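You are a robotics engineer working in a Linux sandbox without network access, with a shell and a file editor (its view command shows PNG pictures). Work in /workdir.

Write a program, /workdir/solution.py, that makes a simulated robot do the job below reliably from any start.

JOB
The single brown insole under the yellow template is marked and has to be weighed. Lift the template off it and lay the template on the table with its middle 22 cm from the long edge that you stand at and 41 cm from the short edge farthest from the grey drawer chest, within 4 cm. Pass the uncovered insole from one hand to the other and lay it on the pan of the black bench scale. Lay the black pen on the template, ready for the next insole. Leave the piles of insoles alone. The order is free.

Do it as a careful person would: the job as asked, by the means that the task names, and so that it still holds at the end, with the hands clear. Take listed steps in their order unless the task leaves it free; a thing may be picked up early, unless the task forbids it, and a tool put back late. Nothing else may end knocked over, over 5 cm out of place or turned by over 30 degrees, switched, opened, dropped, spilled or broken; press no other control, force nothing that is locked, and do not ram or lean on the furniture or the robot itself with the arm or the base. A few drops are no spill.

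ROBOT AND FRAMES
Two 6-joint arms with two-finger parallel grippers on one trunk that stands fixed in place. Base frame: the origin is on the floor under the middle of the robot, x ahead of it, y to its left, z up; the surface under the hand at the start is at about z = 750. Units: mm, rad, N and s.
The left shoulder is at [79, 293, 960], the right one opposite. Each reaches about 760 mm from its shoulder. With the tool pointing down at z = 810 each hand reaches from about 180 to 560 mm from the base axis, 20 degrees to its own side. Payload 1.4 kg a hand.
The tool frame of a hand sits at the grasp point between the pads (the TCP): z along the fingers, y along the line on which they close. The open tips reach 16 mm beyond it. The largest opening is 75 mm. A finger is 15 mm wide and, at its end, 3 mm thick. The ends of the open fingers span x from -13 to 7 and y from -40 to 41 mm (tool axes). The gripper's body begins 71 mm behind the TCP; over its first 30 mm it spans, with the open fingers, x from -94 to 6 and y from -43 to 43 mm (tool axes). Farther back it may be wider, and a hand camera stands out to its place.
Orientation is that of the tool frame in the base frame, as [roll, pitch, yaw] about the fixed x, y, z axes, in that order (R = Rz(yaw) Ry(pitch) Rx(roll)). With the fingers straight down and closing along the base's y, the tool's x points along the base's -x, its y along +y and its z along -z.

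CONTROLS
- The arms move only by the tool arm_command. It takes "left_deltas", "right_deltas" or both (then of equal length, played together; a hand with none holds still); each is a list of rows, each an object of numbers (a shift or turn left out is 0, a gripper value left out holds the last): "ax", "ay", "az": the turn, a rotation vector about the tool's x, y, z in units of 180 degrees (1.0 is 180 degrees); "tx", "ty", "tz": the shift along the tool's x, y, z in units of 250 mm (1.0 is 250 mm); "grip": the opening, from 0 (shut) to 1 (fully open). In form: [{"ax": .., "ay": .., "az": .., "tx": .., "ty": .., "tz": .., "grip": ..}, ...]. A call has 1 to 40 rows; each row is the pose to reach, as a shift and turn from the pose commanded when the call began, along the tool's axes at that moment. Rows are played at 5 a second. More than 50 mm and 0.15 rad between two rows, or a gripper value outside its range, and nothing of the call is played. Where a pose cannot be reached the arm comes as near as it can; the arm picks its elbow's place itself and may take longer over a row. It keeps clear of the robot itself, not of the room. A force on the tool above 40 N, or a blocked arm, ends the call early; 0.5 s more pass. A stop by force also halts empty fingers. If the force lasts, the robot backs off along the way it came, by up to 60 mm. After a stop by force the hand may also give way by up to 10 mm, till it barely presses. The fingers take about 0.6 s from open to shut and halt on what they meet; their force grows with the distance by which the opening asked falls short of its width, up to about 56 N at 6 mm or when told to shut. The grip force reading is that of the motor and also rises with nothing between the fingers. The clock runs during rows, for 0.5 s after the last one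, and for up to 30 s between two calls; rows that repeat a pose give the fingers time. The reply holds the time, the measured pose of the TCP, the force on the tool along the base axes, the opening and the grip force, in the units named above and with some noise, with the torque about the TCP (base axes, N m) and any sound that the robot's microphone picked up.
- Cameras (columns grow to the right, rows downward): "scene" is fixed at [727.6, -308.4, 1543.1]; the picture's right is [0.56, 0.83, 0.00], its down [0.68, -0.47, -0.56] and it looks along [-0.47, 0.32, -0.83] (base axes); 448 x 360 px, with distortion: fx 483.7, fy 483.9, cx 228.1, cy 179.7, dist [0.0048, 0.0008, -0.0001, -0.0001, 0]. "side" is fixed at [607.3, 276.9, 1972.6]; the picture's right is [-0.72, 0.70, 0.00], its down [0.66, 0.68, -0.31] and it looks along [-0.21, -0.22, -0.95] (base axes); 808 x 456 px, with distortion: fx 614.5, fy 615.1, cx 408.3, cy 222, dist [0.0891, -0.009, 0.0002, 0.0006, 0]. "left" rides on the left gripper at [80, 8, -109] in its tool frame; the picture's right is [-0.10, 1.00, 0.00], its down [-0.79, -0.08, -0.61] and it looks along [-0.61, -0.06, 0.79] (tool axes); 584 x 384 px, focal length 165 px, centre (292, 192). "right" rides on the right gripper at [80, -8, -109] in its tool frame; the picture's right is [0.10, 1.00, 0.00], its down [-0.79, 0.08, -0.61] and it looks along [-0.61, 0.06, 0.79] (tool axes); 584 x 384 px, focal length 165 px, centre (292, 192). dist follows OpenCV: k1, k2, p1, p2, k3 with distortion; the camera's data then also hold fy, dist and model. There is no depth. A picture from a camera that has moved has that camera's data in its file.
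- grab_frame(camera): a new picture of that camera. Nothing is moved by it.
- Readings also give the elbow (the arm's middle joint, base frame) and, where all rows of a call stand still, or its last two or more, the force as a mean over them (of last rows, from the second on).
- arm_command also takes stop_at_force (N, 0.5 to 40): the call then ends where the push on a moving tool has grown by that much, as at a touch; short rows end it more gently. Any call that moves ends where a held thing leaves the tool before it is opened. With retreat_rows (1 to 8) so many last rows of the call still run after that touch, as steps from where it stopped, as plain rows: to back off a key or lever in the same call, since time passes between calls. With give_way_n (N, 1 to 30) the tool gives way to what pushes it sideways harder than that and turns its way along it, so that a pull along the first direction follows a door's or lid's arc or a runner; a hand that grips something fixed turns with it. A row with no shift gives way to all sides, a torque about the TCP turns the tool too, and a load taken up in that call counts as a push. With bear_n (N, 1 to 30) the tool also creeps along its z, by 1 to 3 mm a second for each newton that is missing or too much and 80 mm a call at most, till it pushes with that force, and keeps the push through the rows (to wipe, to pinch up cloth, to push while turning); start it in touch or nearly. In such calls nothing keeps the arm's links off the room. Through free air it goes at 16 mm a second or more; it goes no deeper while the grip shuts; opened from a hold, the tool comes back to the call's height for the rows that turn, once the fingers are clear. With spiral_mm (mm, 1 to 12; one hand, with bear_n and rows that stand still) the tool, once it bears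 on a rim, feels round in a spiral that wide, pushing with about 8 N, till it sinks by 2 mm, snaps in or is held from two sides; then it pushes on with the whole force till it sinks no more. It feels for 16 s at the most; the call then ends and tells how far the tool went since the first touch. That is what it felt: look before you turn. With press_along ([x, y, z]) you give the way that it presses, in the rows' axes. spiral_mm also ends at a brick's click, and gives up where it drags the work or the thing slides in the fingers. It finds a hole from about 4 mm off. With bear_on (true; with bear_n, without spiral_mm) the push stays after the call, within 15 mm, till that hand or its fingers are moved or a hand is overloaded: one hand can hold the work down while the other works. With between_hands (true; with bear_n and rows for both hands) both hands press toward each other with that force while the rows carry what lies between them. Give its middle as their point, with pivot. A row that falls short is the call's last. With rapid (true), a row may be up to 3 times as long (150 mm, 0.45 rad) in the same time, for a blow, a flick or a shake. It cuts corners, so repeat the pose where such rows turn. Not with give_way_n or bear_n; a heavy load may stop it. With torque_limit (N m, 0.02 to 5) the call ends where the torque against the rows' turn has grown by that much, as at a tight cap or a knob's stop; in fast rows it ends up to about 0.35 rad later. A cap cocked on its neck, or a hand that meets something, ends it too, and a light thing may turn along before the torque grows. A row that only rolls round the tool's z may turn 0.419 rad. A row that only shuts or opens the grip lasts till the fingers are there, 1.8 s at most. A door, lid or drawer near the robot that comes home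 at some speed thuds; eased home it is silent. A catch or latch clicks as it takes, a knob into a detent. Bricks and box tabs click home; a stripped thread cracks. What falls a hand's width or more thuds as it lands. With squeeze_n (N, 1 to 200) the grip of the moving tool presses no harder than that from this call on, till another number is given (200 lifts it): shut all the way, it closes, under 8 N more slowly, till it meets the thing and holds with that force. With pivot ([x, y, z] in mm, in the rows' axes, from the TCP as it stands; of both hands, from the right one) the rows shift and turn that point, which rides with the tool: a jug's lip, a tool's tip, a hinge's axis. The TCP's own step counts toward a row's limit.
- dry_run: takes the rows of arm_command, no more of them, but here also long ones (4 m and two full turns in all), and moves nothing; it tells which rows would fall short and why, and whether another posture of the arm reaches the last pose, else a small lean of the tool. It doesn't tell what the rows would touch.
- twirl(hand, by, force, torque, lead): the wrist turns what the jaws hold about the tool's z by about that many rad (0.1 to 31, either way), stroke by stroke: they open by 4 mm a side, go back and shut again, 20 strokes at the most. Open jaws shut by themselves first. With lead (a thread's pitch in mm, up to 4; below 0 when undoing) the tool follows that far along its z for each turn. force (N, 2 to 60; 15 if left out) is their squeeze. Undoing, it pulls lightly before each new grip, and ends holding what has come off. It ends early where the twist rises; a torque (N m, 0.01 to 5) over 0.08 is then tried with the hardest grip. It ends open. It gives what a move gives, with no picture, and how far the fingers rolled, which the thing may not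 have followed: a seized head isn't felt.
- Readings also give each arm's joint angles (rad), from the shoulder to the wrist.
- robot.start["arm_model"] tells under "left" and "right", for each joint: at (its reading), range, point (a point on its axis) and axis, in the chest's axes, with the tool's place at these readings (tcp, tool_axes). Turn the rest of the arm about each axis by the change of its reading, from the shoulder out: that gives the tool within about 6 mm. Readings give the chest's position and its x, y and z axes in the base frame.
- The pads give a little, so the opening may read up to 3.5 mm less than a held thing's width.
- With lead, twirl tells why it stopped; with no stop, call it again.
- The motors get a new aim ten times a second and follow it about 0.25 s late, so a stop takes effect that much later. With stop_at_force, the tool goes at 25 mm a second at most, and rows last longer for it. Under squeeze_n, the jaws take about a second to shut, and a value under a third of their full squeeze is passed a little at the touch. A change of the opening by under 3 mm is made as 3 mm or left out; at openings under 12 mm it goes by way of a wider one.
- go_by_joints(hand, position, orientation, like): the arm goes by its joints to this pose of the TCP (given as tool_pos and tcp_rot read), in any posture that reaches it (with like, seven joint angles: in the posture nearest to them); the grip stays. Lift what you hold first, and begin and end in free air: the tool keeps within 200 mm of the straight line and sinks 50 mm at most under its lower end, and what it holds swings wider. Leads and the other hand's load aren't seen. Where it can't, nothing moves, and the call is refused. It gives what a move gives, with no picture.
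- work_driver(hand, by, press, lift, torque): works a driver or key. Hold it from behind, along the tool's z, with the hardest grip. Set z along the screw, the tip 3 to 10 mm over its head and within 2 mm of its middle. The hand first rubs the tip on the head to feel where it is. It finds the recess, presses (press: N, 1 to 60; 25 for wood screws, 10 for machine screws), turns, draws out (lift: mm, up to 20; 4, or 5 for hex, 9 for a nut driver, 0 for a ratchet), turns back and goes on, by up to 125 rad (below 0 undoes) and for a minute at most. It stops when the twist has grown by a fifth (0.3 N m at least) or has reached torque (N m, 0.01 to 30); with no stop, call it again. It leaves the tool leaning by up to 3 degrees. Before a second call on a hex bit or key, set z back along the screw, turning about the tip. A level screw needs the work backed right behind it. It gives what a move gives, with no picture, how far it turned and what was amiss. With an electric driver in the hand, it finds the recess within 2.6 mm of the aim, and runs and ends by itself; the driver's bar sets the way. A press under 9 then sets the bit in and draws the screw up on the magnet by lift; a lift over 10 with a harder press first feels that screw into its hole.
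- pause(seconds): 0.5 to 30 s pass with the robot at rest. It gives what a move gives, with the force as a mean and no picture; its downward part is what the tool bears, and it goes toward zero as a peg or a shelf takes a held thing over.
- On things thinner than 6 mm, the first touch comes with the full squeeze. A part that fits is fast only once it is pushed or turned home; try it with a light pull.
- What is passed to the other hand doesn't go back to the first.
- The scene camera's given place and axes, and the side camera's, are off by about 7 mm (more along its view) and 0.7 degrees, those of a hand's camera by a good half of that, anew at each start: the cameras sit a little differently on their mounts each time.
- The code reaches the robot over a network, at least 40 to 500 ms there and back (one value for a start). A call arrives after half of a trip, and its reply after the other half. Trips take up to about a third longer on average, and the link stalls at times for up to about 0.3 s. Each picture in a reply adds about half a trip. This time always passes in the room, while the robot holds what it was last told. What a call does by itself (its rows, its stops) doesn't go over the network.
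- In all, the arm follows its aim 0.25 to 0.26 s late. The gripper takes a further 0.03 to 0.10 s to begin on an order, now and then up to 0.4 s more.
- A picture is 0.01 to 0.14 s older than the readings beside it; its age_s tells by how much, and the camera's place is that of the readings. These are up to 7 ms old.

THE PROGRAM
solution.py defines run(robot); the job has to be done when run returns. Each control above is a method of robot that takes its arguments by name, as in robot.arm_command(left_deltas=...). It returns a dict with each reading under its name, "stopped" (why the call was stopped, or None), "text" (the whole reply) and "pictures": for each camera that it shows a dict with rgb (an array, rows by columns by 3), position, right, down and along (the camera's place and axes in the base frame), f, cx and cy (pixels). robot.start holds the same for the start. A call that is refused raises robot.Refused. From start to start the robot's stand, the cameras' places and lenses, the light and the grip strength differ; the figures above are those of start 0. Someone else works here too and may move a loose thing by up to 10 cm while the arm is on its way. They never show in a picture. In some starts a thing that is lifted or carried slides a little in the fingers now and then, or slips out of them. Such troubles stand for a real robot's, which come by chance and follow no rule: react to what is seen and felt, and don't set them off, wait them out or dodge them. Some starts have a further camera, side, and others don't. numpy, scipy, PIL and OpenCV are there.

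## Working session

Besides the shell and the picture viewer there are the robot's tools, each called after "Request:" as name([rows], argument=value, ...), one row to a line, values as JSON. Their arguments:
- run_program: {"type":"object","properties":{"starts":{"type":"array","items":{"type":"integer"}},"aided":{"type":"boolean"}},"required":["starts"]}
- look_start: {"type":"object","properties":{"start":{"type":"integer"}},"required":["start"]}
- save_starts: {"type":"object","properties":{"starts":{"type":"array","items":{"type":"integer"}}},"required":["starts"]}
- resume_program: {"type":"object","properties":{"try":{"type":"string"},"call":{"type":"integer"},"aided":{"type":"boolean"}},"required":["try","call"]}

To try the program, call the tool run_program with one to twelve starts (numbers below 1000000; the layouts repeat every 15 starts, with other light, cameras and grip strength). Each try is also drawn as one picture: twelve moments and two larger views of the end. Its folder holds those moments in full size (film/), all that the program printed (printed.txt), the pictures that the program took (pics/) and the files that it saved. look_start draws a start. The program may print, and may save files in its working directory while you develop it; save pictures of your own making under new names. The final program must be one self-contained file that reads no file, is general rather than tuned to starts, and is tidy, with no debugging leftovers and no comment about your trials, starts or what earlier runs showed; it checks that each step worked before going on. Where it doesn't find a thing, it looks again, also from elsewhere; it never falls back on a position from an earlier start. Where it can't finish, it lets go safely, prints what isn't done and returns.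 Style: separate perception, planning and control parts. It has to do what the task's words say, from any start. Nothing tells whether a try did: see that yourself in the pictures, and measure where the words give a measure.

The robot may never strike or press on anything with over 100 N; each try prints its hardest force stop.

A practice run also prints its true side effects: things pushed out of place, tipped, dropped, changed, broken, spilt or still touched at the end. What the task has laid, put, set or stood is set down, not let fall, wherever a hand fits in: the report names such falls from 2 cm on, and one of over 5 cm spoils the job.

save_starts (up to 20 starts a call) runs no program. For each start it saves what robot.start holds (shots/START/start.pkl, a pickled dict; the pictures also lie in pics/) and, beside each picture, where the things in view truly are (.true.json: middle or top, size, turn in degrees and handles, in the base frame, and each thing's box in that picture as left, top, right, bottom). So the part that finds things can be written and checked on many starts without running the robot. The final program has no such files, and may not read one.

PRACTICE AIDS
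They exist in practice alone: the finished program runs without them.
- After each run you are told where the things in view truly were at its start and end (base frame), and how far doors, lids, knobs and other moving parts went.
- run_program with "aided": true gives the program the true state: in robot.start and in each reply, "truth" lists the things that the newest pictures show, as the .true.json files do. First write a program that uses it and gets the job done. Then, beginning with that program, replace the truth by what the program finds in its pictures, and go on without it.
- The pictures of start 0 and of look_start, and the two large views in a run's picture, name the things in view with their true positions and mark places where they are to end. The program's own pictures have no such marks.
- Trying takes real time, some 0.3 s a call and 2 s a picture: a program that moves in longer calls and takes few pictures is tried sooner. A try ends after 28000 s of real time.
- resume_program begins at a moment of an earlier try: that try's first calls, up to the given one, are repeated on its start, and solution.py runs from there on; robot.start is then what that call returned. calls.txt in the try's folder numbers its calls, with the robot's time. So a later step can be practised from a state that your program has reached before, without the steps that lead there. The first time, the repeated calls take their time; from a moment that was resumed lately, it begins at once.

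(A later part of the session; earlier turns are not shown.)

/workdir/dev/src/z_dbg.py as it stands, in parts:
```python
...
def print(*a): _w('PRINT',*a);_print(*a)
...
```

Request:
run_program(starts=[147,148,149,150,151,152,153,154,155,156,157,158])

```text
start 147: the program ran to its end; ended at 281 s after 250 calls; force stops 0; side effects: none; picture: runs/044_start147/film.png
truly, at the start (base frame, mm): left marking template middle [572.0, 99.0, 759.0], turned -45.0 degrees; table marking spot top [552.0, -85.0, 750.0], turned -135.0 degrees; right insole middle [580.0, 100.0, 756.0], turned -45.0 degrees; bench scale pan top [451.0, -225.0, 768.0], turned -135.0 degrees; pen middle [376.0, -11.0, 755.0], turned -108.0 degrees; bench scale tare button middle [339.0, -190.0, 769.0], slid to -0.0 (shut 0.0, open 2.0); bench scale middle [438.0, -212.0, 759.0], turned -135.0 degrees; marked left insole middle [344.0, -479.0, 805.0], turned 136.0 degrees; marked left insole middle [344.0, -489.0, 818.0], turned 132.0 degrees; marked left insole middle [346.0, -495.0, 824.0], turned 131.0 degrees; marked left insole middle [349.0, -492.0, 812.0], turned 132.0 degrees; marked left insole middle [354.0, -482.0, 793.0], turned 136.0 degrees; marked left insole middle [356.0, -487.0, 799.0], turned 135.0 degrees; marked left insole middle [359.0, -467.0, 768.0], turned 137.0 degrees; marked left insole middle [363.0, -486.0, 787.0], turned 138.0 degrees; marked left insole middle [365.0, -482.0, 775.0], turned 136.0 degrees
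truly, at the end (base frame, mm): left marking template middle [534.0, -49.0, 755.0], turned -46.0 degrees; table marking spot top [552.0, -85.0, 750.0], turned -135.0 degrees; right insole middle [433.0, -227.0, 773.0], turned -133.0 degrees; bench scale pan top [451.0, -225.0, 768.0], turned -135.0 degrees; pen middle [552.0, -58.0, 764.0], turned -46.0 degrees; marked left insole middle [346.0, -495.0, 824.0], turned 131.0 degrees; marked left insole middle [344.0, -489.0, 818.0], turned 132.0 degrees; marked left insole middle [344.0, -479.0, 805.0], turned 136.0 degrees; marked left insole middle [349.0, -492.0, 812.0], turned 132.0 degrees; marked left insole middle [356.0, -487.0, 799.0], turned 135.0 degrees; marked left insole middle [354.0, -482.0, 793.0], turned 136.0 degrees; marked left insole middle [363.0, -486.0, 787.0], turned 138.0 degrees; marked left insole middle [371.0, -485.0, 781.0], turned 138.0 degrees; marked left insole middle [359.0, -467.0, 768.0], turned 137.0 degrees; marked left insole middle [365.0, -482.0, 775.0], turned 136.0 degrees; marked left insole middle [371.0, -476.0, 761.0], turned 142.0 degrees
truly, parts that move: bench scale tare button slides from 0 (shut) to 2 (open) mm: -0 at the start, -0 to -0 on the way, -0 at the end
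Done: laying the template at its place on the table
Done: passing the insole from hand to hand onto the scale
Done: laying the pen on the template

start 148: the program ran to its end; ended at 284 s after 231 calls; force stops 0; side effects: none; picture: runs/044_start148/film.png
truly, at the start (base frame, mm): left marking template middle [572.0, 169.0, 759.0], turned -45.0 degrees; table marking spot top [552.0, -14.0, 750.0], turned -135.0 degrees; right insole middle [580.0, 170.0, 756.0], turned -45.0 degrees; bench scale pan top [451.0, -154.0, 768.0], turned -135.0 degrees; pen middle [376.0, 59.0, 755.0], turned -108.0 degrees; bench scale tare button middle [339.0, -120.0, 769.0], slid to -0.0 (shut 0.0, open 2.0); bench scale middle [438.0, -141.0, 759.0], turned -135.0 degrees; marked left insole middle [344.0, -408.0, 805.0], turned 136.0 degrees; paper slip middle [612.0, -202.0, 751.0], its own corners [[603.0, -158.0, 750.0], [568.0, -193.0, 750.0], [620.0, -245.0, 750.0], [655.0, -210.0, 750.0]], 100% lying open; marked left insole middle [344.0, -418.0, 818.0], turned 132.0 degrees; marked left insole middle [359.0, -396.0, 768.0], turned 137.0 degrees; marked left insole middle [346.0, -425.0, 824.0], turned 131.0 degrees; marked left insole middle [354.0, -411.0, 793.0], turned 136.0 degrees; marked left insole middle [349.0, -422.0, 812.0], turned 132.0 degrees; marked left insole middle [356.0, -416.0, 799.0], turned 135.0 degrees; marked left insole middle [362.0, -415.0, 787.0], turned 138.0 degrees
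truly, at the end (base frame, mm): left marking template middle [549.0, 4.0, 755.0], turned -47.0 degrees; table marking spot top [552.0, -14.0, 750.0], turned -135.0 degrees; right insole middle [453.0, -153.0, 773.0], turned -136.0 degrees; bench scale pan top [451.0, -154.0, 768.0], turned -135.0 degrees; pen middle [559.0, -6.0, 764.0], turned -46.0 degrees; marked left insole middle [346.0, -425.0, 824.0], turned 131.0 degrees; marked left insole middle [344.0, -418.0, 818.0], turned 132.0 degrees; marked left insole middle [349.0, -422.0, 812.0], turned 132.0 degrees; marked left insole middle [344.0, -408.0, 805.0], turned 136.0 degrees; marked left insole middle [356.0, -416.0, 799.0], turned 135.0 degrees; marked left insole middle [354.0, -411.0, 793.0], turned 136.0 degrees; marked left insole middle [362.0, -415.0, 787.0], turned 138.0 degrees; marked left insole middle [370.0, -414.0, 781.0], turned 138.0 degrees; marked left insole middle [365.0, -411.0, 775.0], turned 136.0 degrees; marked left insole middle [359.0, -396.0, 768.0], turned 137.0 degrees; marked left insole middle [371.0, -406.0, 761.0], turned 142.0 degrees
truly, parts that move: bench scale tare button slides from 0 (shut) to 2 (open) mm: -0 at the start, -0 to -0 on the way, -0 at the end
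Done: laying the template at its place on the table
Done: passing the insole from hand to hand onto the scale
Done: laying the pen on the template

start 149: the program ran to its end; ended at 276 s after 231 calls; force stops 0; side effects: none; picture: runs/044_start149/film.png
truly, at the start (base frame, mm): left marking template middle [572.0, 169.0, 759.0], turned -45.0 degrees; table marking spot top [552.0, -14.0, 750.0], turned -135.0 degrees; right insole middle [580.0, 170.0, 756.0], turned -45.0 degrees; bench scale pan top [451.0, -154.0, 768.0], turned -135.0 degrees; pen middle [376.0, 59.0, 755.0], turned -108.0 degrees; bench scale tare button middle [339.0, -119.0, 769.0], slid to -0.0 (shut 0.0, open 2.0); bench scale middle [438.0, -141.0, 759.0], turned -135.0 degrees; marked left insole middle [344.0, -408.0, 805.0], turned 136.0 degrees; marked left insole middle [344.0, -418.0, 818.0], turned 132.0 degrees; marked left insole middle [346.0, -425.0, 824.0], turned 131.0 degrees; marked left insole middle [349.0, -422.0, 812.0], turned 132.0 degrees; marked left insole middle [354.0, -411.0, 793.0], turned 136.0 degrees; marked left insole middle [359.0, -396.0, 768.0], turned 137.0 degrees; marked left insole middle [356.0, -416.0, 799.0], turned 135.0 degrees; marked left insole middle [363.0, -415.0, 787.0], turned 138.0 degrees; marked left insole middle [365.0, -411.0, 775.0], turned 136.0 degrees
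truly, at the end (base frame, mm): left marking template middle [545.0, 24.0, 755.0], turned -46.0 degrees; table marking spot top [552.0, -14.0, 750.0], turned -135.0 degrees; right insole middle [460.0, -157.0, 773.0], turned -137.0 degrees; bench scale pan top [451.0, -154.0, 768.0], turned -135.0 degrees; pen middle [563.0, 9.0, 764.0], turned -46.0 degrees; marked left insole middle [346.0, -425.0, 824.0], turned 131.0 degrees; marked left insole middle [344.0, -418.0, 818.0], turned 132.0 degrees; marked left insole middle [349.0, -422.0, 812.0], turned 132.0 degrees; marked left insole middle [344.0, -408.0, 805.0], turned 136.0 degrees; marked left insole middle [356.0, -416.0, 799.0], turned 135.0 degrees; marked left insole middle [354.0, -411.0, 793.0], turned 136.0 degrees; marked left insole middle [363.0, -415.0, 787.0], turned 138.0 degrees; marked left insole middle [371.0, -414.0, 781.0], turned 138.0 degrees; marked left insole middle [365.0, -411.0, 775.0], turned 136.0 degrees; marked left insole middle [359.0, -396.0, 768.0], turned 137.0 degrees; marked left insole middle [371.0, -405.0, 761.0], turned 142.0 degrees
truly, parts that move: bench scale tare button slides from 0 (shut) to 2 (open) mm: -0 at the start, -0 to -0 on the way, -0 at the end
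Done: laying the template at its place on the table
Done: passing the insole from hand to hand onto the scale
Done: laying the pen on the template

start 150: the program ran to its end; ended at 355 s after 268 calls; force stops 0; side effects: none; picture: runs/044_start150/film.png
truly, at the start (base frame, mm): left marking template middle [501.0, 98.0, 759.0], turned -45.0 degrees; table marking spot top [481.0, -85.0, 750.0], turned -135.0 degrees; right insole middle [510.0, 99.0, 756.0], turned -45.0 degrees; bench scale pan top [380.0, -225.0, 768.0], turned -135.0 degrees; pen middle [305.0, -11.0, 755.0], turned -108.0 degrees; bench scale tare button middle [268.0, -190.0, 769.0], slid to -0.0 (shut 0.0, open 2.0); bench scale middle [368.0, -212.0, 759.0], turned -135.0 degrees; marked left insole middle [273.0, -479.0, 805.0], turned 136.0 degrees; marked left insole middle [273.0, -489.0, 818.0], turned 132.0 degrees; marked left insole middle [275.0, -495.0, 824.0], turned 131.0 degrees; marked left insole middle [279.0, -492.0, 812.0], turned 132.0 degrees; marked left insole middle [283.0, -482.0, 793.0], turned 136.0 degrees; marked left insole middle [285.0, -487.0, 799.0], turned 135.0 degrees; paper slip middle [541.0, -272.0, 751.0], its own corners [[532.0, -228.0, 750.0], [497.0, -264.0, 750.0], [549.0, -316.0, 750.0], [585.0, -281.0, 750.0]], 100% lying open; marked left insole middle [288.0, -467.0, 768.0], turned 137.0 degrees; marked left insole middle [292.0, -486.0, 787.0], turned 138.0 degrees
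truly, at the end (base frame, mm): left marking template middle [463.0, -42.0, 755.0], turned -45.0 degrees; table marking spot top [481.0, -85.0, 750.0], turned -135.0 degrees; right insole middle [372.0, -227.0, 773.0], turned -136.0 degrees; bench scale pan top [380.0, -225.0, 768.0], turned -135.0 degrees; pen middle [479.0, -54.0, 764.0], turned -45.0 degrees; marked left insole middle [275.0, -495.0, 824.0], turned 131.0 degrees; marked left insole middle [273.0, -489.0, 818.0], turned 132.0 degrees; marked left insole middle [279.0, -492.0, 812.0], turned 132.0 degrees; marked left insole middle [273.0, -479.0, 805.0], turned 136.0 degrees; marked left insole middle [285.0, -487.0, 799.0], turned 135.0 degrees; marked left insole middle [283.0, -482.0, 793.0], turned 136.0 degrees; marked left insole middle [292.0, -486.0, 787.0], turned 138.0 degrees; marked left insole middle [300.0, -485.0, 781.0], turned 138.0 degrees; marked left insole middle [294.0, -482.0, 775.0], turned 136.0 degrees; marked left insole middle [288.0, -467.0, 768.0], turned 137.0 degrees; marked left insole middle [300.0, -476.0, 761.0], turned 142.0 degrees
truly, parts that move: bench scale tare button slides from 0 (shut) to 2 (open) mm: -0 at the start, -0 to -0 on the way, -0 at the end
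Setback in passing the insole from hand to hand onto the scale: the insole has moved.
Done: laying the template at its place on the table
Done: passing the insole from hand to hand onto the scale
Done: laying the pen on the template

start 151: the program ran to its end; ended at 250 s after 229 calls; force stops 0; side effects: none; picture: runs/044_start151/film.png
truly, at the start (base frame, mm): left marking template middle [607.0, 205.0, 759.0], turned -45.0 degrees; table marking spot top [587.0, 21.0, 750.0], turned -135.0 degrees; right insole middle [616.0, 206.0, 756.0], turned -45.0 degrees; bench scale pan top [487.0, -119.0, 768.0], turned -135.0 degrees; pen middle [412.0, 95.0, 755.0], turned -108.0 degrees; bench scale tare button middle [374.0, -84.0, 769.0], slid to -0.0 (shut 0.0, open 2.0); bench scale middle [474.0, -106.0, 759.0], turned -135.0 degrees; marked left insole middle [379.0, -373.0, 805.0], turned 136.0 degrees; marked left insole middle [379.0, -383.0, 818.0], turned 132.0 degrees; marked left insole middle [381.0, -389.0, 824.0], turned 131.0 degrees; marked left insole middle [385.0, -386.0, 812.0], turned 132.0 degrees; marked left insole middle [389.0, -376.0, 793.0], turned 136.0 degrees; marked left insole middle [391.0, -381.0, 799.0], turned 135.0 degrees; marked left insole middle [395.0, -361.0, 768.0], turned 137.0 degrees; marked left insole middle [398.0, -380.0, 787.0], turned 138.0 degrees; marked left insole middle [400.0, -376.0, 775.0], turned 136.0 degrees
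truly, at the end (base frame, mm): left marking template middle [570.0, 48.0, 755.0], turned -48.0 degrees; table marking spot top [587.0, 21.0, 750.0], turned -135.0 degrees; right insole middle [482.0, -129.0, 773.0], turned -136.0 degrees; bench scale pan top [487.0, -119.0, 768.0], turned -135.0 degrees; pen middle [589.0, 32.0, 764.0], turned -46.0 degrees; marked left insole middle [381.0, -389.0, 824.0], turned 131.0 degrees; marked left insole middle [379.0, -383.0, 818.0], turned 132.0 degrees; marked left insole middle [385.0, -386.0, 812.0], turned 132.0 degrees; marked left insole middle [379.0, -373.0, 805.0], turned 136.0 degrees; marked left insole middle [391.0, -381.0, 799.0], turned 135.0 degrees; marked left insole middle [389.0, -376.0, 793.0], turned 136.0 degrees; marked left insole middle [398.0, -380.0, 787.0], turned 138.0 degrees; marked left insole middle [406.0, -379.0, 781.0], turned 138.0 degrees; marked left insole middle [400.0, -376.0, 775.0], turned 136.0 degrees; marked left insole middle [395.0, -361.0, 768.0], turned 137.0 degrees; marked left insole middle [406.0, -370.0, 761.0], turned 142.0 degrees
truly, parts that move: bench scale tare button slides from 0 (shut) to 2 (open) mm: -0 at the start, -0 to -0 on the way, -0 at the end
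Done: laying the template at its place on the table
Done: passing the insole from hand to hand onto the scale
Done: laying the pen on the template

start 152: the program ran to its end; ended at 233 s after 230 calls; force stops 0; side effects: none; picture: runs/044_start152/film.png
truly, at the start (base frame, mm): left marking template middle [608.0, 63.0, 759.0], turned -45.0 degrees; table marking spot top [587.0, -120.0, 750.0], turned -135.0 degrees; right insole middle [616.0, 64.0, 756.0], turned -45.0 degrees; bench scale pan top [486.0, -260.0, 768.0], turned -135.0 degrees; pen middle [412.0, -47.0, 755.0], turned -108.0 degrees; bench scale tare button middle [374.0, -226.0, 769.0], slid to -0.0 (shut 0.0, open 2.0); bench scale middle [474.0, -247.0, 759.0], turned -135.0 degrees; marked left insole middle [379.0, -514.0, 805.0], turned 136.0 degrees; marked left insole middle [379.0, -524.0, 818.0], turned 132.0 degrees; marked left insole middle [381.0, -531.0, 824.0], turned 131.0 degrees; marked left insole middle [394.0, -502.0, 768.0], turned 137.0 degrees; marked left insole middle [389.0, -517.0, 793.0], turned 136.0 degrees; marked left insole middle [385.0, -528.0, 812.0], turned 132.0 degrees; marked left insole middle [391.0, -522.0, 799.0], turned 135.0 degrees; marked left insole middle [398.0, -521.0, 787.0], turned 138.0 degrees; marked left insole middle [400.0, -517.0, 775.0], turned 136.0 degrees
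truly, at the end (base frame, mm): left marking template middle [585.0, -90.0, 755.0], turned -46.0 degrees; table marking spot top [587.0, -120.0, 750.0], turned -135.0 degrees; right insole middle [474.0, -254.0, 773.0], turned -133.0 degrees; bench scale pan top [487.0, -260.0, 768.0], turned -135.0 degrees; pen middle [603.0, -110.0, 764.0], turned -45.0 degrees; marked left insole middle [381.0, -531.0, 824.0], turned 131.0 degrees; marked left insole middle [379.0, -524.0, 818.0], turned 132.0 degrees; marked left insole middle [379.0, -514.0, 805.0], turned 136.0 degrees; marked left insole middle [385.0, -528.0, 812.0], turned 132.0 degrees; marked left insole middle [391.0, -522.0, 799.0], turned 135.0 degrees; marked left insole middle [389.0, -517.0, 793.0], turned 136.0 degrees; marked left insole middle [398.0, -521.0, 787.0], turned 138.0 degrees; marked left insole middle [394.0, -502.0, 768.0], turned 137.0 degrees; marked left insole middle [406.0, -520.0, 781.0], turned 138.0 degrees; marked left insole middle [400.0, -517.0, 775.0], turned 136.0 degrees; marked left insole middle [406.0, -512.0, 761.0], turned 142.0 degrees
truly, parts that move: bench scale tare button slides from 0 (shut) to 2 (open) mm: -0 at the start, -0 to -0 on the way, -0 at the end
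Done: laying the template at its place on the table
Done: passing the insole from hand to hand onto the scale
Done: laying the pen on the template

start 153: the program ran to its end; ended at 229 s after 229 calls; force stops 0; side effects: none; picture: runs/044_start153/film.png
truly, at the start (base frame, mm): left marking template middle [537.0, 134.0, 759.0], turned -45.0 degrees; table marking spot top [516.0, -49.0, 750.0], turned -135.0 degrees; right insole middle [545.0, 135.0, 756.0], turned -45.0 degrees; bench scale pan top [416.0, -190.0, 768.0], turned -135.0 degrees; pen middle [341.0, 24.0, 755.0], turned -108.0 degrees; bench scale tare button middle [303.0, -155.0, 769.0], slid to -0.0 (shut 0.0, open 2.0); bench scale middle [403.0, -177.0, 759.0], turned -135.0 degrees; paper slip middle [576.0, -237.0, 751.0], its own corners [[568.0, -193.0, 750.0], [532.0, -228.0, 750.0], [585.0, -281.0, 750.0], [620.0, -245.0, 750.0]], 100% lying open; marked left insole middle [308.0, -444.0, 805.0], turned 136.0 degrees; marked left insole middle [324.0, -432.0, 768.0], turned 137.0 degrees; marked left insole middle [308.0, -454.0, 818.0], turned 132.0 degrees; marked left insole middle [318.0, -447.0, 793.0], turned 136.0 degrees; wedge insole middle [671.0, -159.0, 812.0], turned -147.0 degrees; marked left insole middle [311.0, -460.0, 824.0], turned 131.0 degrees; marked left insole middle [321.0, -452.0, 799.0], turned 135.0 degrees; wedge insole middle [678.0, -171.0, 835.0], turned -148.0 degrees
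truly, at the end (base frame, mm): left marking template middle [498.0, -19.0, 755.0], turned -46.0 degrees; table marking spot top [516.0, -49.0, 750.0], turned -135.0 degrees; right insole middle [413.0, -185.0, 773.0], turned -135.0 degrees; bench scale pan top [416.0, -190.0, 768.0], turned -135.0 degrees; pen middle [515.0, -31.0, 764.0], turned -45.0 degrees; marked left insole middle [311.0, -460.0, 824.0], turned 131.0 degrees; marked left insole middle [308.0, -454.0, 818.0], turned 132.0 degrees; marked left insole middle [314.0, -457.0, 812.0], turned 132.0 degrees; marked left insole middle [308.0, -444.0, 805.0], turned 136.0 degrees; marked left insole middle [321.0, -452.0, 799.0], turned 135.0 degrees; marked left insole middle [318.0, -447.0, 793.0], turned 136.0 degrees; marked left insole middle [327.0, -450.0, 787.0], turned 138.0 degrees; marked left insole middle [335.0, -449.0, 781.0], turned 138.0 degrees; marked left insole middle [330.0, -446.0, 775.0], turned 136.0 degrees; marked left insole middle [324.0, -432.0, 768.0], turned 137.0 degrees; marked left insole middle [335.0, -441.0, 761.0], turned 142.0 degrees
truly, parts that move: bench scale tare button slides from 0 (shut) to 2 (open) mm: -0 at the start, -0 to -0 on the way, -0 at the end
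Done: laying the template at its place on the table
Done: passing the insole from hand to hand onto the scale
Done: laying the pen on the template

start 154: the program ran to its end; ended at 268 s after 276 calls; force stops 0; side effects: none; picture: runs/044_start154/film.png
truly, at the start (base frame, mm): left marking template middle [572.0, 99.0, 759.0], turned -45.0 degrees; table marking spot top [552.0, -85.0, 750.0], turned -135.0 degrees; right insole middle [580.0, 100.0, 756.0], turned -45.0 degrees; bench scale pan top [451.0, -225.0, 768.0], turned -135.0 degrees; pen middle [376.0, -11.0, 755.0], turned -108.0 degrees; bench scale tare button middle [339.0, -190.0, 769.0], slid to -0.0 (shut 0.0, open 2.0); bench scale middle [438.0, -212.0, 759.0], turned -135.0 degrees; marked left insole middle [344.0, -479.0, 805.0], turned 136.0 degrees; marked left insole middle [344.0, -489.0, 818.0], turned 132.0 degrees; marked left insole middle [346.0, -495.0, 824.0], turned 131.0 degrees; marked left insole middle [349.0, -492.0, 812.0], turned 132.0 degrees; marked left insole middle [354.0, -482.0, 793.0], turned 136.0 degrees; marked left insole middle [356.0, -487.0, 799.0], turned 135.0 degrees; marked left insole middle [359.0, -467.0, 768.0], turned 137.0 degrees; marked left insole middle [363.0, -486.0, 787.0], turned 138.0 degrees; marked left insole middle [371.0, -485.0, 781.0], turned 138.0 degrees
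truly, at the end (base frame, mm): left marking template middle [533.0, -62.0, 755.0], turned -45.0 degrees; table marking spot top [552.0, -85.0, 750.0], turned -135.0 degrees; right insole middle [448.0, -225.0, 773.0], turned -137.0 degrees; bench scale pan top [451.0, -225.0, 768.0], turned -135.0 degrees; pen middle [550.0, -71.0, 764.0], turned -45.0 degrees; marked left insole middle [346.0, -495.0, 824.0], turned 131.0 degrees; marked left insole middle [344.0, -489.0, 818.0], turned 132.0 degrees; marked left insole middle [344.0, -479.0, 805.0], turned 136.0 degrees; marked left insole middle [349.0, -492.0, 812.0], turned 132.0 degrees; marked left insole middle [356.0, -487.0, 799.0], turned 135.0 degrees; marked left insole middle [354.0, -482.0, 793.0], turned 136.0 degrees; marked left insole middle [363.0, -486.0, 787.0], turned 138.0 degrees; marked left insole middle [371.0, -485.0, 781.0], turned 138.0 degrees; marked left insole middle [359.0, -467.0, 768.0], turned 137.0 degrees; marked left insole middle [365.0, -482.0, 775.0], turned 136.0 degrees; marked left insole middle [371.0, -476.0, 761.0], turned 142.0 degrees
truly, parts that move: bench scale tare button slides from 0 (shut) to 2 (open) mm: -0 at the start, -0 to -0 on the way, -0 at the end
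Setback in passing the insole from hand to hand onto the scale: the insole has moved.
Done: laying the template at its place on the table
Done: passing the insole from hand to hand onto the scale
Done: laying the pen on the template

start 155: the program ran to its end; ended at 291 s after 239 calls; force stops 0; side effects: none; picture: runs/044_start155/film.png
truly, at the start (base frame, mm): left marking template middle [572.0, 169.0, 759.0], turned -45.0 degrees; table marking spot top [552.0, -14.0, 750.0], turned -135.0 degrees; right insole middle [580.0, 170.0, 756.0], turned -45.0 degrees; bench scale pan top [451.0, -154.0, 768.0], turned -135.0 degrees; pen middle [376.0, 59.0, 755.0], turned -108.0 degrees; bench scale tare button middle [339.0, -119.0, 769.0], slid to -0.0 (shut 0.0, open 2.0); bench scale middle [438.0, -141.0, 759.0], turned -135.0 degrees; left insole middle [681.0, 267.0, 791.0], turned -45.0 degrees; left insole middle [679.0, 273.0, 785.0], turned -45.0 degrees; left insole middle [690.0, 285.0, 780.0], turned -46.0 degrees; marked left insole middle [344.0, -408.0, 805.0], turned 136.0 degrees; marked left insole middle [344.0, -418.0, 818.0], turned 132.0 degrees; left insole middle [695.0, 301.0, 774.0], turned -49.0 degrees; marked left insole middle [346.0, -425.0, 824.0], turned 131.0 degrees; marked left insole middle [349.0, -422.0, 812.0], turned 132.0 degrees; marked left insole middle [354.0, -411.0, 793.0], turned 136.0 degrees
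truly, at the end (base frame, mm): left marking template middle [538.0, 19.0, 755.0], turned -47.0 degrees; table marking spot top [552.0, -14.0, 750.0], turned -135.0 degrees; right insole middle [446.0, -152.0, 773.0], turned -136.0 degrees; bench scale pan top [451.0, -154.0, 768.0], turned -135.0 degrees; pen middle [557.0, 7.0, 764.0], turned -46.0 degrees; marked left insole middle [346.0, -425.0, 824.0], turned 131.0 degrees; marked left insole middle [344.0, -418.0, 818.0], turned 132.0 degrees; marked left insole middle [349.0, -422.0, 812.0], turned 132.0 degrees; marked left insole middle [344.0, -408.0, 805.0], turned 136.0 degrees; marked left insole middle [356.0, -416.0, 799.0], turned 135.0 degrees; marked left insole middle [354.0, -411.0, 793.0], turned 136.0 degrees; marked left insole middle [363.0, -415.0, 787.0], turned 138.0 degrees; marked left insole middle [371.0, -414.0, 781.0], turned 138.0 degrees; marked left insole middle [365.0, -411.0, 775.0], turned 136.0 degrees; marked left insole middle [359.0, -396.0, 768.0], turned 137.0 degrees; marked left insole middle [371.0, -405.0, 761.0], turned 142.0 degrees
truly, parts that move: bench scale tare button slides from 0 (shut) to 2 (open) mm: -0 at the start, -0 to -0 on the way, -0 at the end
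Done: laying the template at its place on the table
Done: passing the insole from hand to hand onto the scale
Done: laying the pen on the template

start 156: the program ran to its end; ended at 215 s after 219 calls; force stops 0; side effects: none; picture: runs/044_start156/film.png
truly, at the start (base frame, mm): left marking template middle [501.0, 98.0, 759.0], turned -45.0 degrees; table marking spot top [481.0, -85.0, 750.0], turned -135.0 degrees; right insole middle [510.0, 99.0, 756.0], turned -45.0 degrees; bench scale pan top [380.0, -225.0, 768.0], turned -135.0 degrees; pen middle [305.0, -11.0, 755.0], turned -108.0 degrees; bench scale middle [368.0, -212.0, 759.0], turned -135.0 degrees; bench scale tare button middle [268.0, -190.0, 769.0], slid to -0.0 (shut 0.0, open 2.0); paper slip middle [541.0, -272.0, 751.0], its own corners [[532.0, -228.0, 750.0], [497.0, -264.0, 750.0], [549.0, -316.0, 750.0], [585.0, -281.0, 750.0]], 100% lying open; wedge insole middle [636.0, -194.0, 812.0], turned -147.0 degrees; wedge insole middle [643.0, -206.0, 835.0], turned -148.0 degrees; wedge insole middle [645.0, -217.0, 842.0], turned -148.0 degrees; wedge insole middle [642.0, -209.0, 828.0], turned -145.0 degrees; wedge insole middle [642.0, -198.0, 820.0], turned -146.0 degrees; wedge insole middle [632.0, -182.0, 790.0], turned -145.0 degrees; wedge insole middle [638.0, -186.0, 797.0], turned -146.0 degrees; wedge insole middle [640.0, -194.0, 805.0], turned -143.0 degrees
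truly, at the end (base frame, mm): left marking template middle [467.0, -47.0, 755.0], turned -46.0 degrees; table marking spot top [481.0, -85.0, 750.0], turned -135.0 degrees; right insole middle [369.0, -230.0, 773.0], turned -136.0 degrees; bench scale pan top [380.0, -225.0, 768.0], turned -135.0 degrees; pen middle [487.0, -64.0, 764.0], turned -45.0 degrees; marked left insole middle [275.0, -495.0, 824.0], turned 131.0 degrees; marked left insole middle [273.0, -489.0, 818.0], turned 132.0 degrees; marked left insole middle [279.0, -492.0, 812.0], turned 132.0 degrees; marked left insole middle [273.0, -479.0, 805.0], turned 136.0 degrees; marked left insole middle [285.0, -487.0, 799.0], turned 135.0 degrees; marked left insole middle [283.0, -482.0, 793.0], turned 136.0 degrees; marked left insole middle [292.0, -486.0, 787.0], turned 138.0 degrees; marked left insole middle [300.0, -485.0, 781.0], turned 138.0 degrees; marked left insole middle [294.0, -482.0, 775.0], turned 136.0 degrees; marked left insole middle [288.0, -467.0, 768.0], turned 137.0 degrees; marked left insole middle [300.0, -476.0, 761.0], turned 142.0 degrees
truly, parts that move: bench scale tare button slides from 0 (shut) to 2 (open) mm: -0 at the start, -0 to -0 on the way, -0 at the end
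Done: laying the template at its place on the table
Done: passing the insole from hand to hand onto the scale
Done: laying the pen on the template

start 157: the program ran to its end; ended at 271 s after 222 calls; force stops 0; side effects: none; picture: runs/044_start157/film.png
truly, at the start (base frame, mm): left marking template middle [607.0, 205.0, 759.0], turned -45.0 degrees; table marking spot top [587.0, 21.0, 750.0], turned -135.0 degrees; right insole middle [616.0, 206.0, 756.0], turned -45.0 degrees; bench scale pan top [487.0, -119.0, 768.0], turned -135.0 degrees; pen middle [412.0, 95.0, 755.0], turned -108.0 degrees; bench scale tare button middle [374.0, -84.0, 769.0], slid to -0.0 (shut 0.0, open 2.0); bench scale middle [474.0, -106.0, 759.0], turned -135.0 degrees; marked left insole middle [379.0, -373.0, 805.0], turned 136.0 degrees; marked left insole middle [379.0, -383.0, 818.0], turned 132.0 degrees; marked left insole middle [395.0, -361.0, 768.0], turned 137.0 degrees; marked left insole middle [381.0, -389.0, 824.0], turned 131.0 degrees; marked left insole middle [389.0, -376.0, 793.0], turned 136.0 degrees; marked left insole middle [385.0, -386.0, 812.0], turned 132.0 degrees; marked left insole middle [391.0, -381.0, 799.0], turned 135.0 degrees; marked left insole middle [398.0, -380.0, 787.0], turned 138.0 degrees; marked left insole middle [400.0, -376.0, 775.0], turned 136.0 degrees
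truly, at the end (base frame, mm): left marking template middle [570.0, 46.0, 755.0], turned -47.0 degrees; table marking spot top [587.0, 21.0, 750.0], turned -135.0 degrees; right insole middle [496.0, -127.0, 773.0], turned -137.0 degrees; bench scale pan top [487.0, -119.0, 768.0], turned -135.0 degrees; pen middle [591.0, 32.0, 764.0], turned -46.0 degrees; marked left insole middle [381.0, -389.0, 824.0], turned 131.0 degrees; marked left insole middle [379.0, -383.0, 818.0], turned 132.0 degrees; marked left insole middle [385.0, -386.0, 812.0], turned 132.0 degrees; marked left insole middle [379.0, -373.0, 805.0], turned 136.0 degrees; marked left insole middle [391.0, -381.0, 799.0], turned 135.0 degrees; marked left insole middle [389.0, -376.0, 793.0], turned 136.0 degrees; marked left insole middle [398.0, -380.0, 787.0], turned 138.0 degrees; marked left insole middle [406.0, -379.0, 781.0], turned 138.0 degrees; marked left insole middle [400.0, -376.0, 775.0], turned 136.0 degrees; marked left insole middle [395.0, -361.0, 768.0], turned 137.0 degrees; marked left insole middle [406.0, -370.0, 761.0], turned 142.0 degrees
truly, parts that move: bench scale tare button slides from 0 (shut) to 2 (open) mm: -0 at the start, -0 to -0 on the way, -0 at the end
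Done: laying the template at its place on the table
Done: passing the insole from hand to hand onto the scale
Done: laying the pen on the template

start 158: the program ran to its end; ended at 265 s after 271 calls; force stops 0; side effects: none; picture: runs/044_start158/film.png
truly, at the start (base frame, mm): left marking template middle [608.0, 63.0, 759.0], turned -45.0 degrees; table marking spot top [587.0, -120.0, 750.0], turned -135.0 degrees; right insole middle [616.0, 64.0, 756.0], turned -45.0 degrees; bench scale pan top [486.0, -260.0, 768.0], turned -135.0 degrees; pen middle [412.0, -47.0, 755.0], turned -108.0 degrees; bench scale tare button middle [374.0, -226.0, 769.0], slid to -0.0 (shut 0.0, open 2.0); bench scale middle [474.0, -247.0, 759.0], turned -135.0 degrees; marked left insole middle [379.0, -514.0, 805.0], turned 136.0 degrees; marked left insole middle [379.0, -524.0, 818.0], turned 132.0 degrees; marked left insole middle [381.0, -531.0, 824.0], turned 131.0 degrees; marked left insole middle [385.0, -528.0, 812.0], turned 132.0 degrees; marked left insole middle [389.0, -517.0, 793.0], turned 136.0 degrees; marked left insole middle [391.0, -522.0, 799.0], turned 135.0 degrees; marked left insole middle [394.0, -502.0, 768.0], turned 137.0 degrees; marked left insole middle [398.0, -521.0, 787.0], turned 138.0 degrees; marked left insole middle [400.0, -517.0, 775.0], turned 136.0 degrees
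truly, at the end (base frame, mm): left marking template middle [570.0, -87.0, 755.0], turned -45.0 degrees; table marking spot top [587.0, -120.0, 750.0], turned -135.0 degrees; right insole middle [489.0, -262.0, 773.0], turned -133.0 degrees; bench scale pan top [487.0, -260.0, 768.0], turned -135.0 degrees; pen middle [588.0, -107.0, 764.0], turned -44.0 degrees; marked left insole middle [379.0, -524.0, 818.0], turned 132.0 degrees; marked left insole middle [381.0, -531.0, 824.0], turned 131.0 degrees; marked left insole middle [379.0, -514.0, 805.0], turned 136.0 degrees; marked left insole middle [385.0, -528.0, 812.0], turned 132.0 degrees; marked left insole middle [391.0, -522.0, 799.0], turned 135.0 degrees; marked left insole middle [389.0, -517.0, 793.0], turned 136.0 degrees; marked left insole middle [398.0, -521.0, 787.0], turned 138.0 degrees; marked left insole middle [394.0, -502.0, 768.0], turned 137.0 degrees; marked left insole middle [406.0, -520.0, 781.0], turned 138.0 degrees; marked left insole middle [400.0, -517.0, 775.0], turned 136.0 degrees; bench scale tare button middle [374.0, -226.0, 769.0], slid to -0.0 (shut 0.0, open 2.0)
truly, parts that move: bench scale tare button slides from 0 (shut) to 2 (open) mm: -0 at the start, -0 to -0 on the way, -0 at the end
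Setback in passing the insole from hand to hand onto the scale: the insole has moved.
Done: laying the template at its place on the table
Done: passing the insole from hand to hand onto the scale
Done: laying the pen on the template
```

View /workdir/runs/044_start150/film.png

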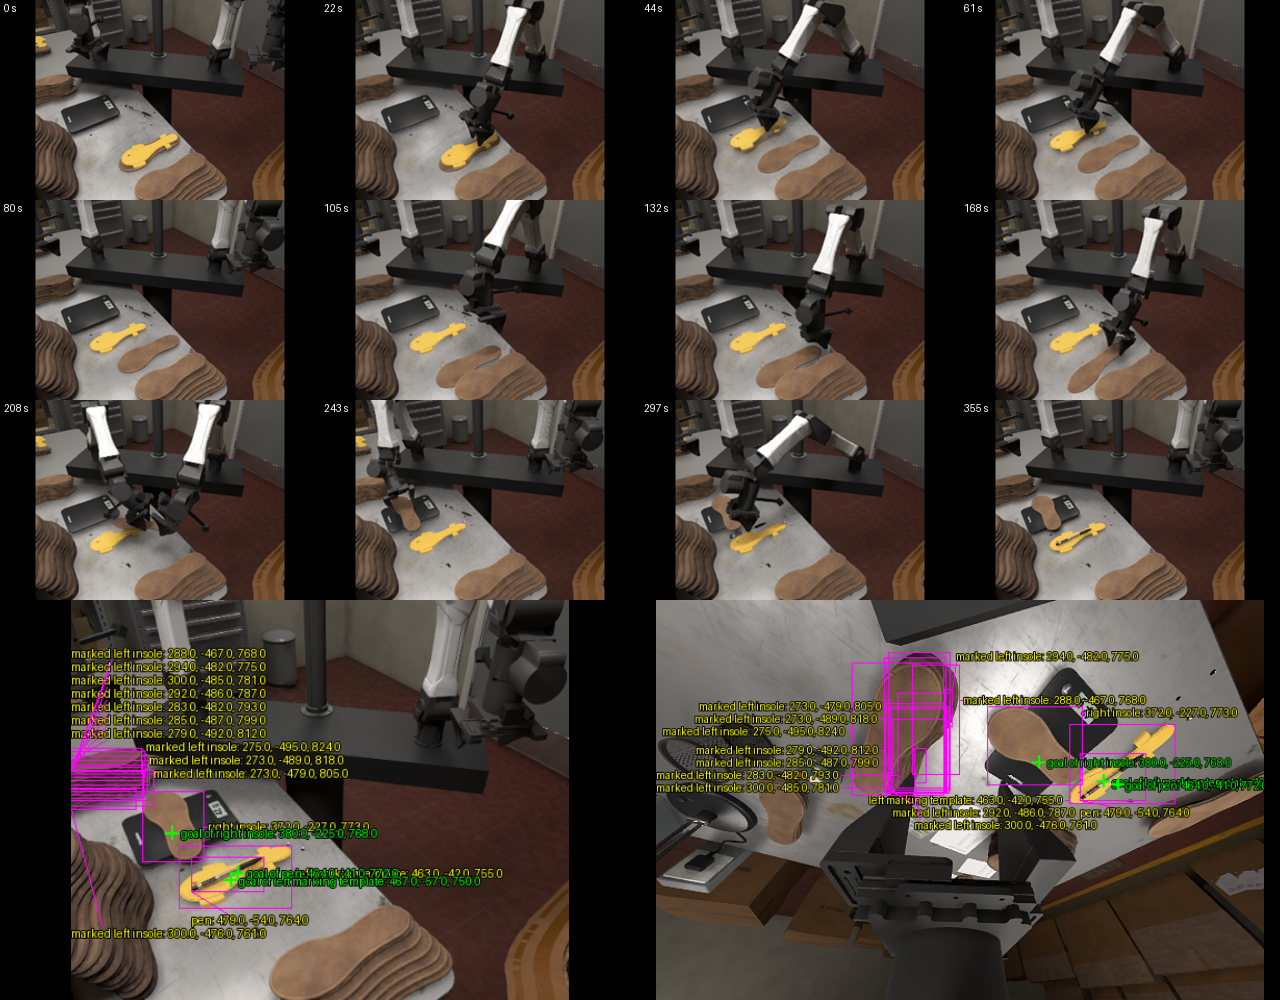

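```bash
cd /workdir && ls runs/044_start150 runs/044_start150/film; python3 - <<'EOF'
import numpy as np
S={147:((572,99),(534,-49),(451,-225),(433,-227),(552,-58)),148:((572,169),(549,4),(451,-154),(453,-153),(559,-6)),149:((572,169),(545,24),(451,-154),(460,-157),(563,9)),150:((501,98),(463,-42),(380,-225),(372,-227),(479,-54)),151:((607,205),(570,48),(487,-119),(482,-129),(589,32)),152:((608,63),(585,-90),(487,-260),(474,-254),(603,-110)),153:((537,134),(498,-19),(416,-190),(413,-185),(515,-31)),154:((572,99),(533,-62),(451,-225),(448,-225),(550,-71)),155:((572,169),(538,19),(451,-154),(446,-152),(557,7)),156:((501,98),(467,-47),(380,-225),(369,-230),(487,-64)),157:((607,205),(570,46),(487,-119),(496,-127),(591,32)),158:((608,63),(570,-87),(487,-260),(489,-262),(588,-107))}
for k,v in S.items():
    t0,t1,pan,ins,pen=map(np.array,v)
    print(k,'template err %.0f'%np.linalg.norm(t1-t0-[-34,-155]),'insole off pan middle %.0f'%np.linalg.norm(ins-pan),'pen across template %.0f'%((pen-t1)@[.707,.707]))
EOF
```

```text
runs/044_start150:
calls.txt
film
film.png
pics
printed.txt
solution.py

runs/044_start150/film:
00_0s.png
01_22s.png
02_44s.png
03_61s.png
04_80s.png
05_105s.png
06_132s.png
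07_168s.png
08_208s.png
09_243s.png
10_297s.png
11_355s.png
147 template err 8 insole off pan middle 18 pen across template 6
148 template err 15 insole off pan middle 2 pen across template -0
149 template err 12 insole off pan middle 9 pen across template 2
150 template err 16 insole off pan middle 8 pen across template 3
151 template err 4 insole off pan middle 11 pen across template 2
152 template err 11 insole off pan middle 14 pen across template -1
153 template err 5 insole off pan middle 6 pen across template 4
154 template err 8 insole off pan middle 3 pen across template 6
155 template err 5 insole off pan middle 5 pen across template 5
156 template err 10 insole off pan middle 12 pen across template 2
157 template err 5 insole off pan middle 12 pen across template 5
158 template err 6 insole off pan middle 3 pen across template -1
```

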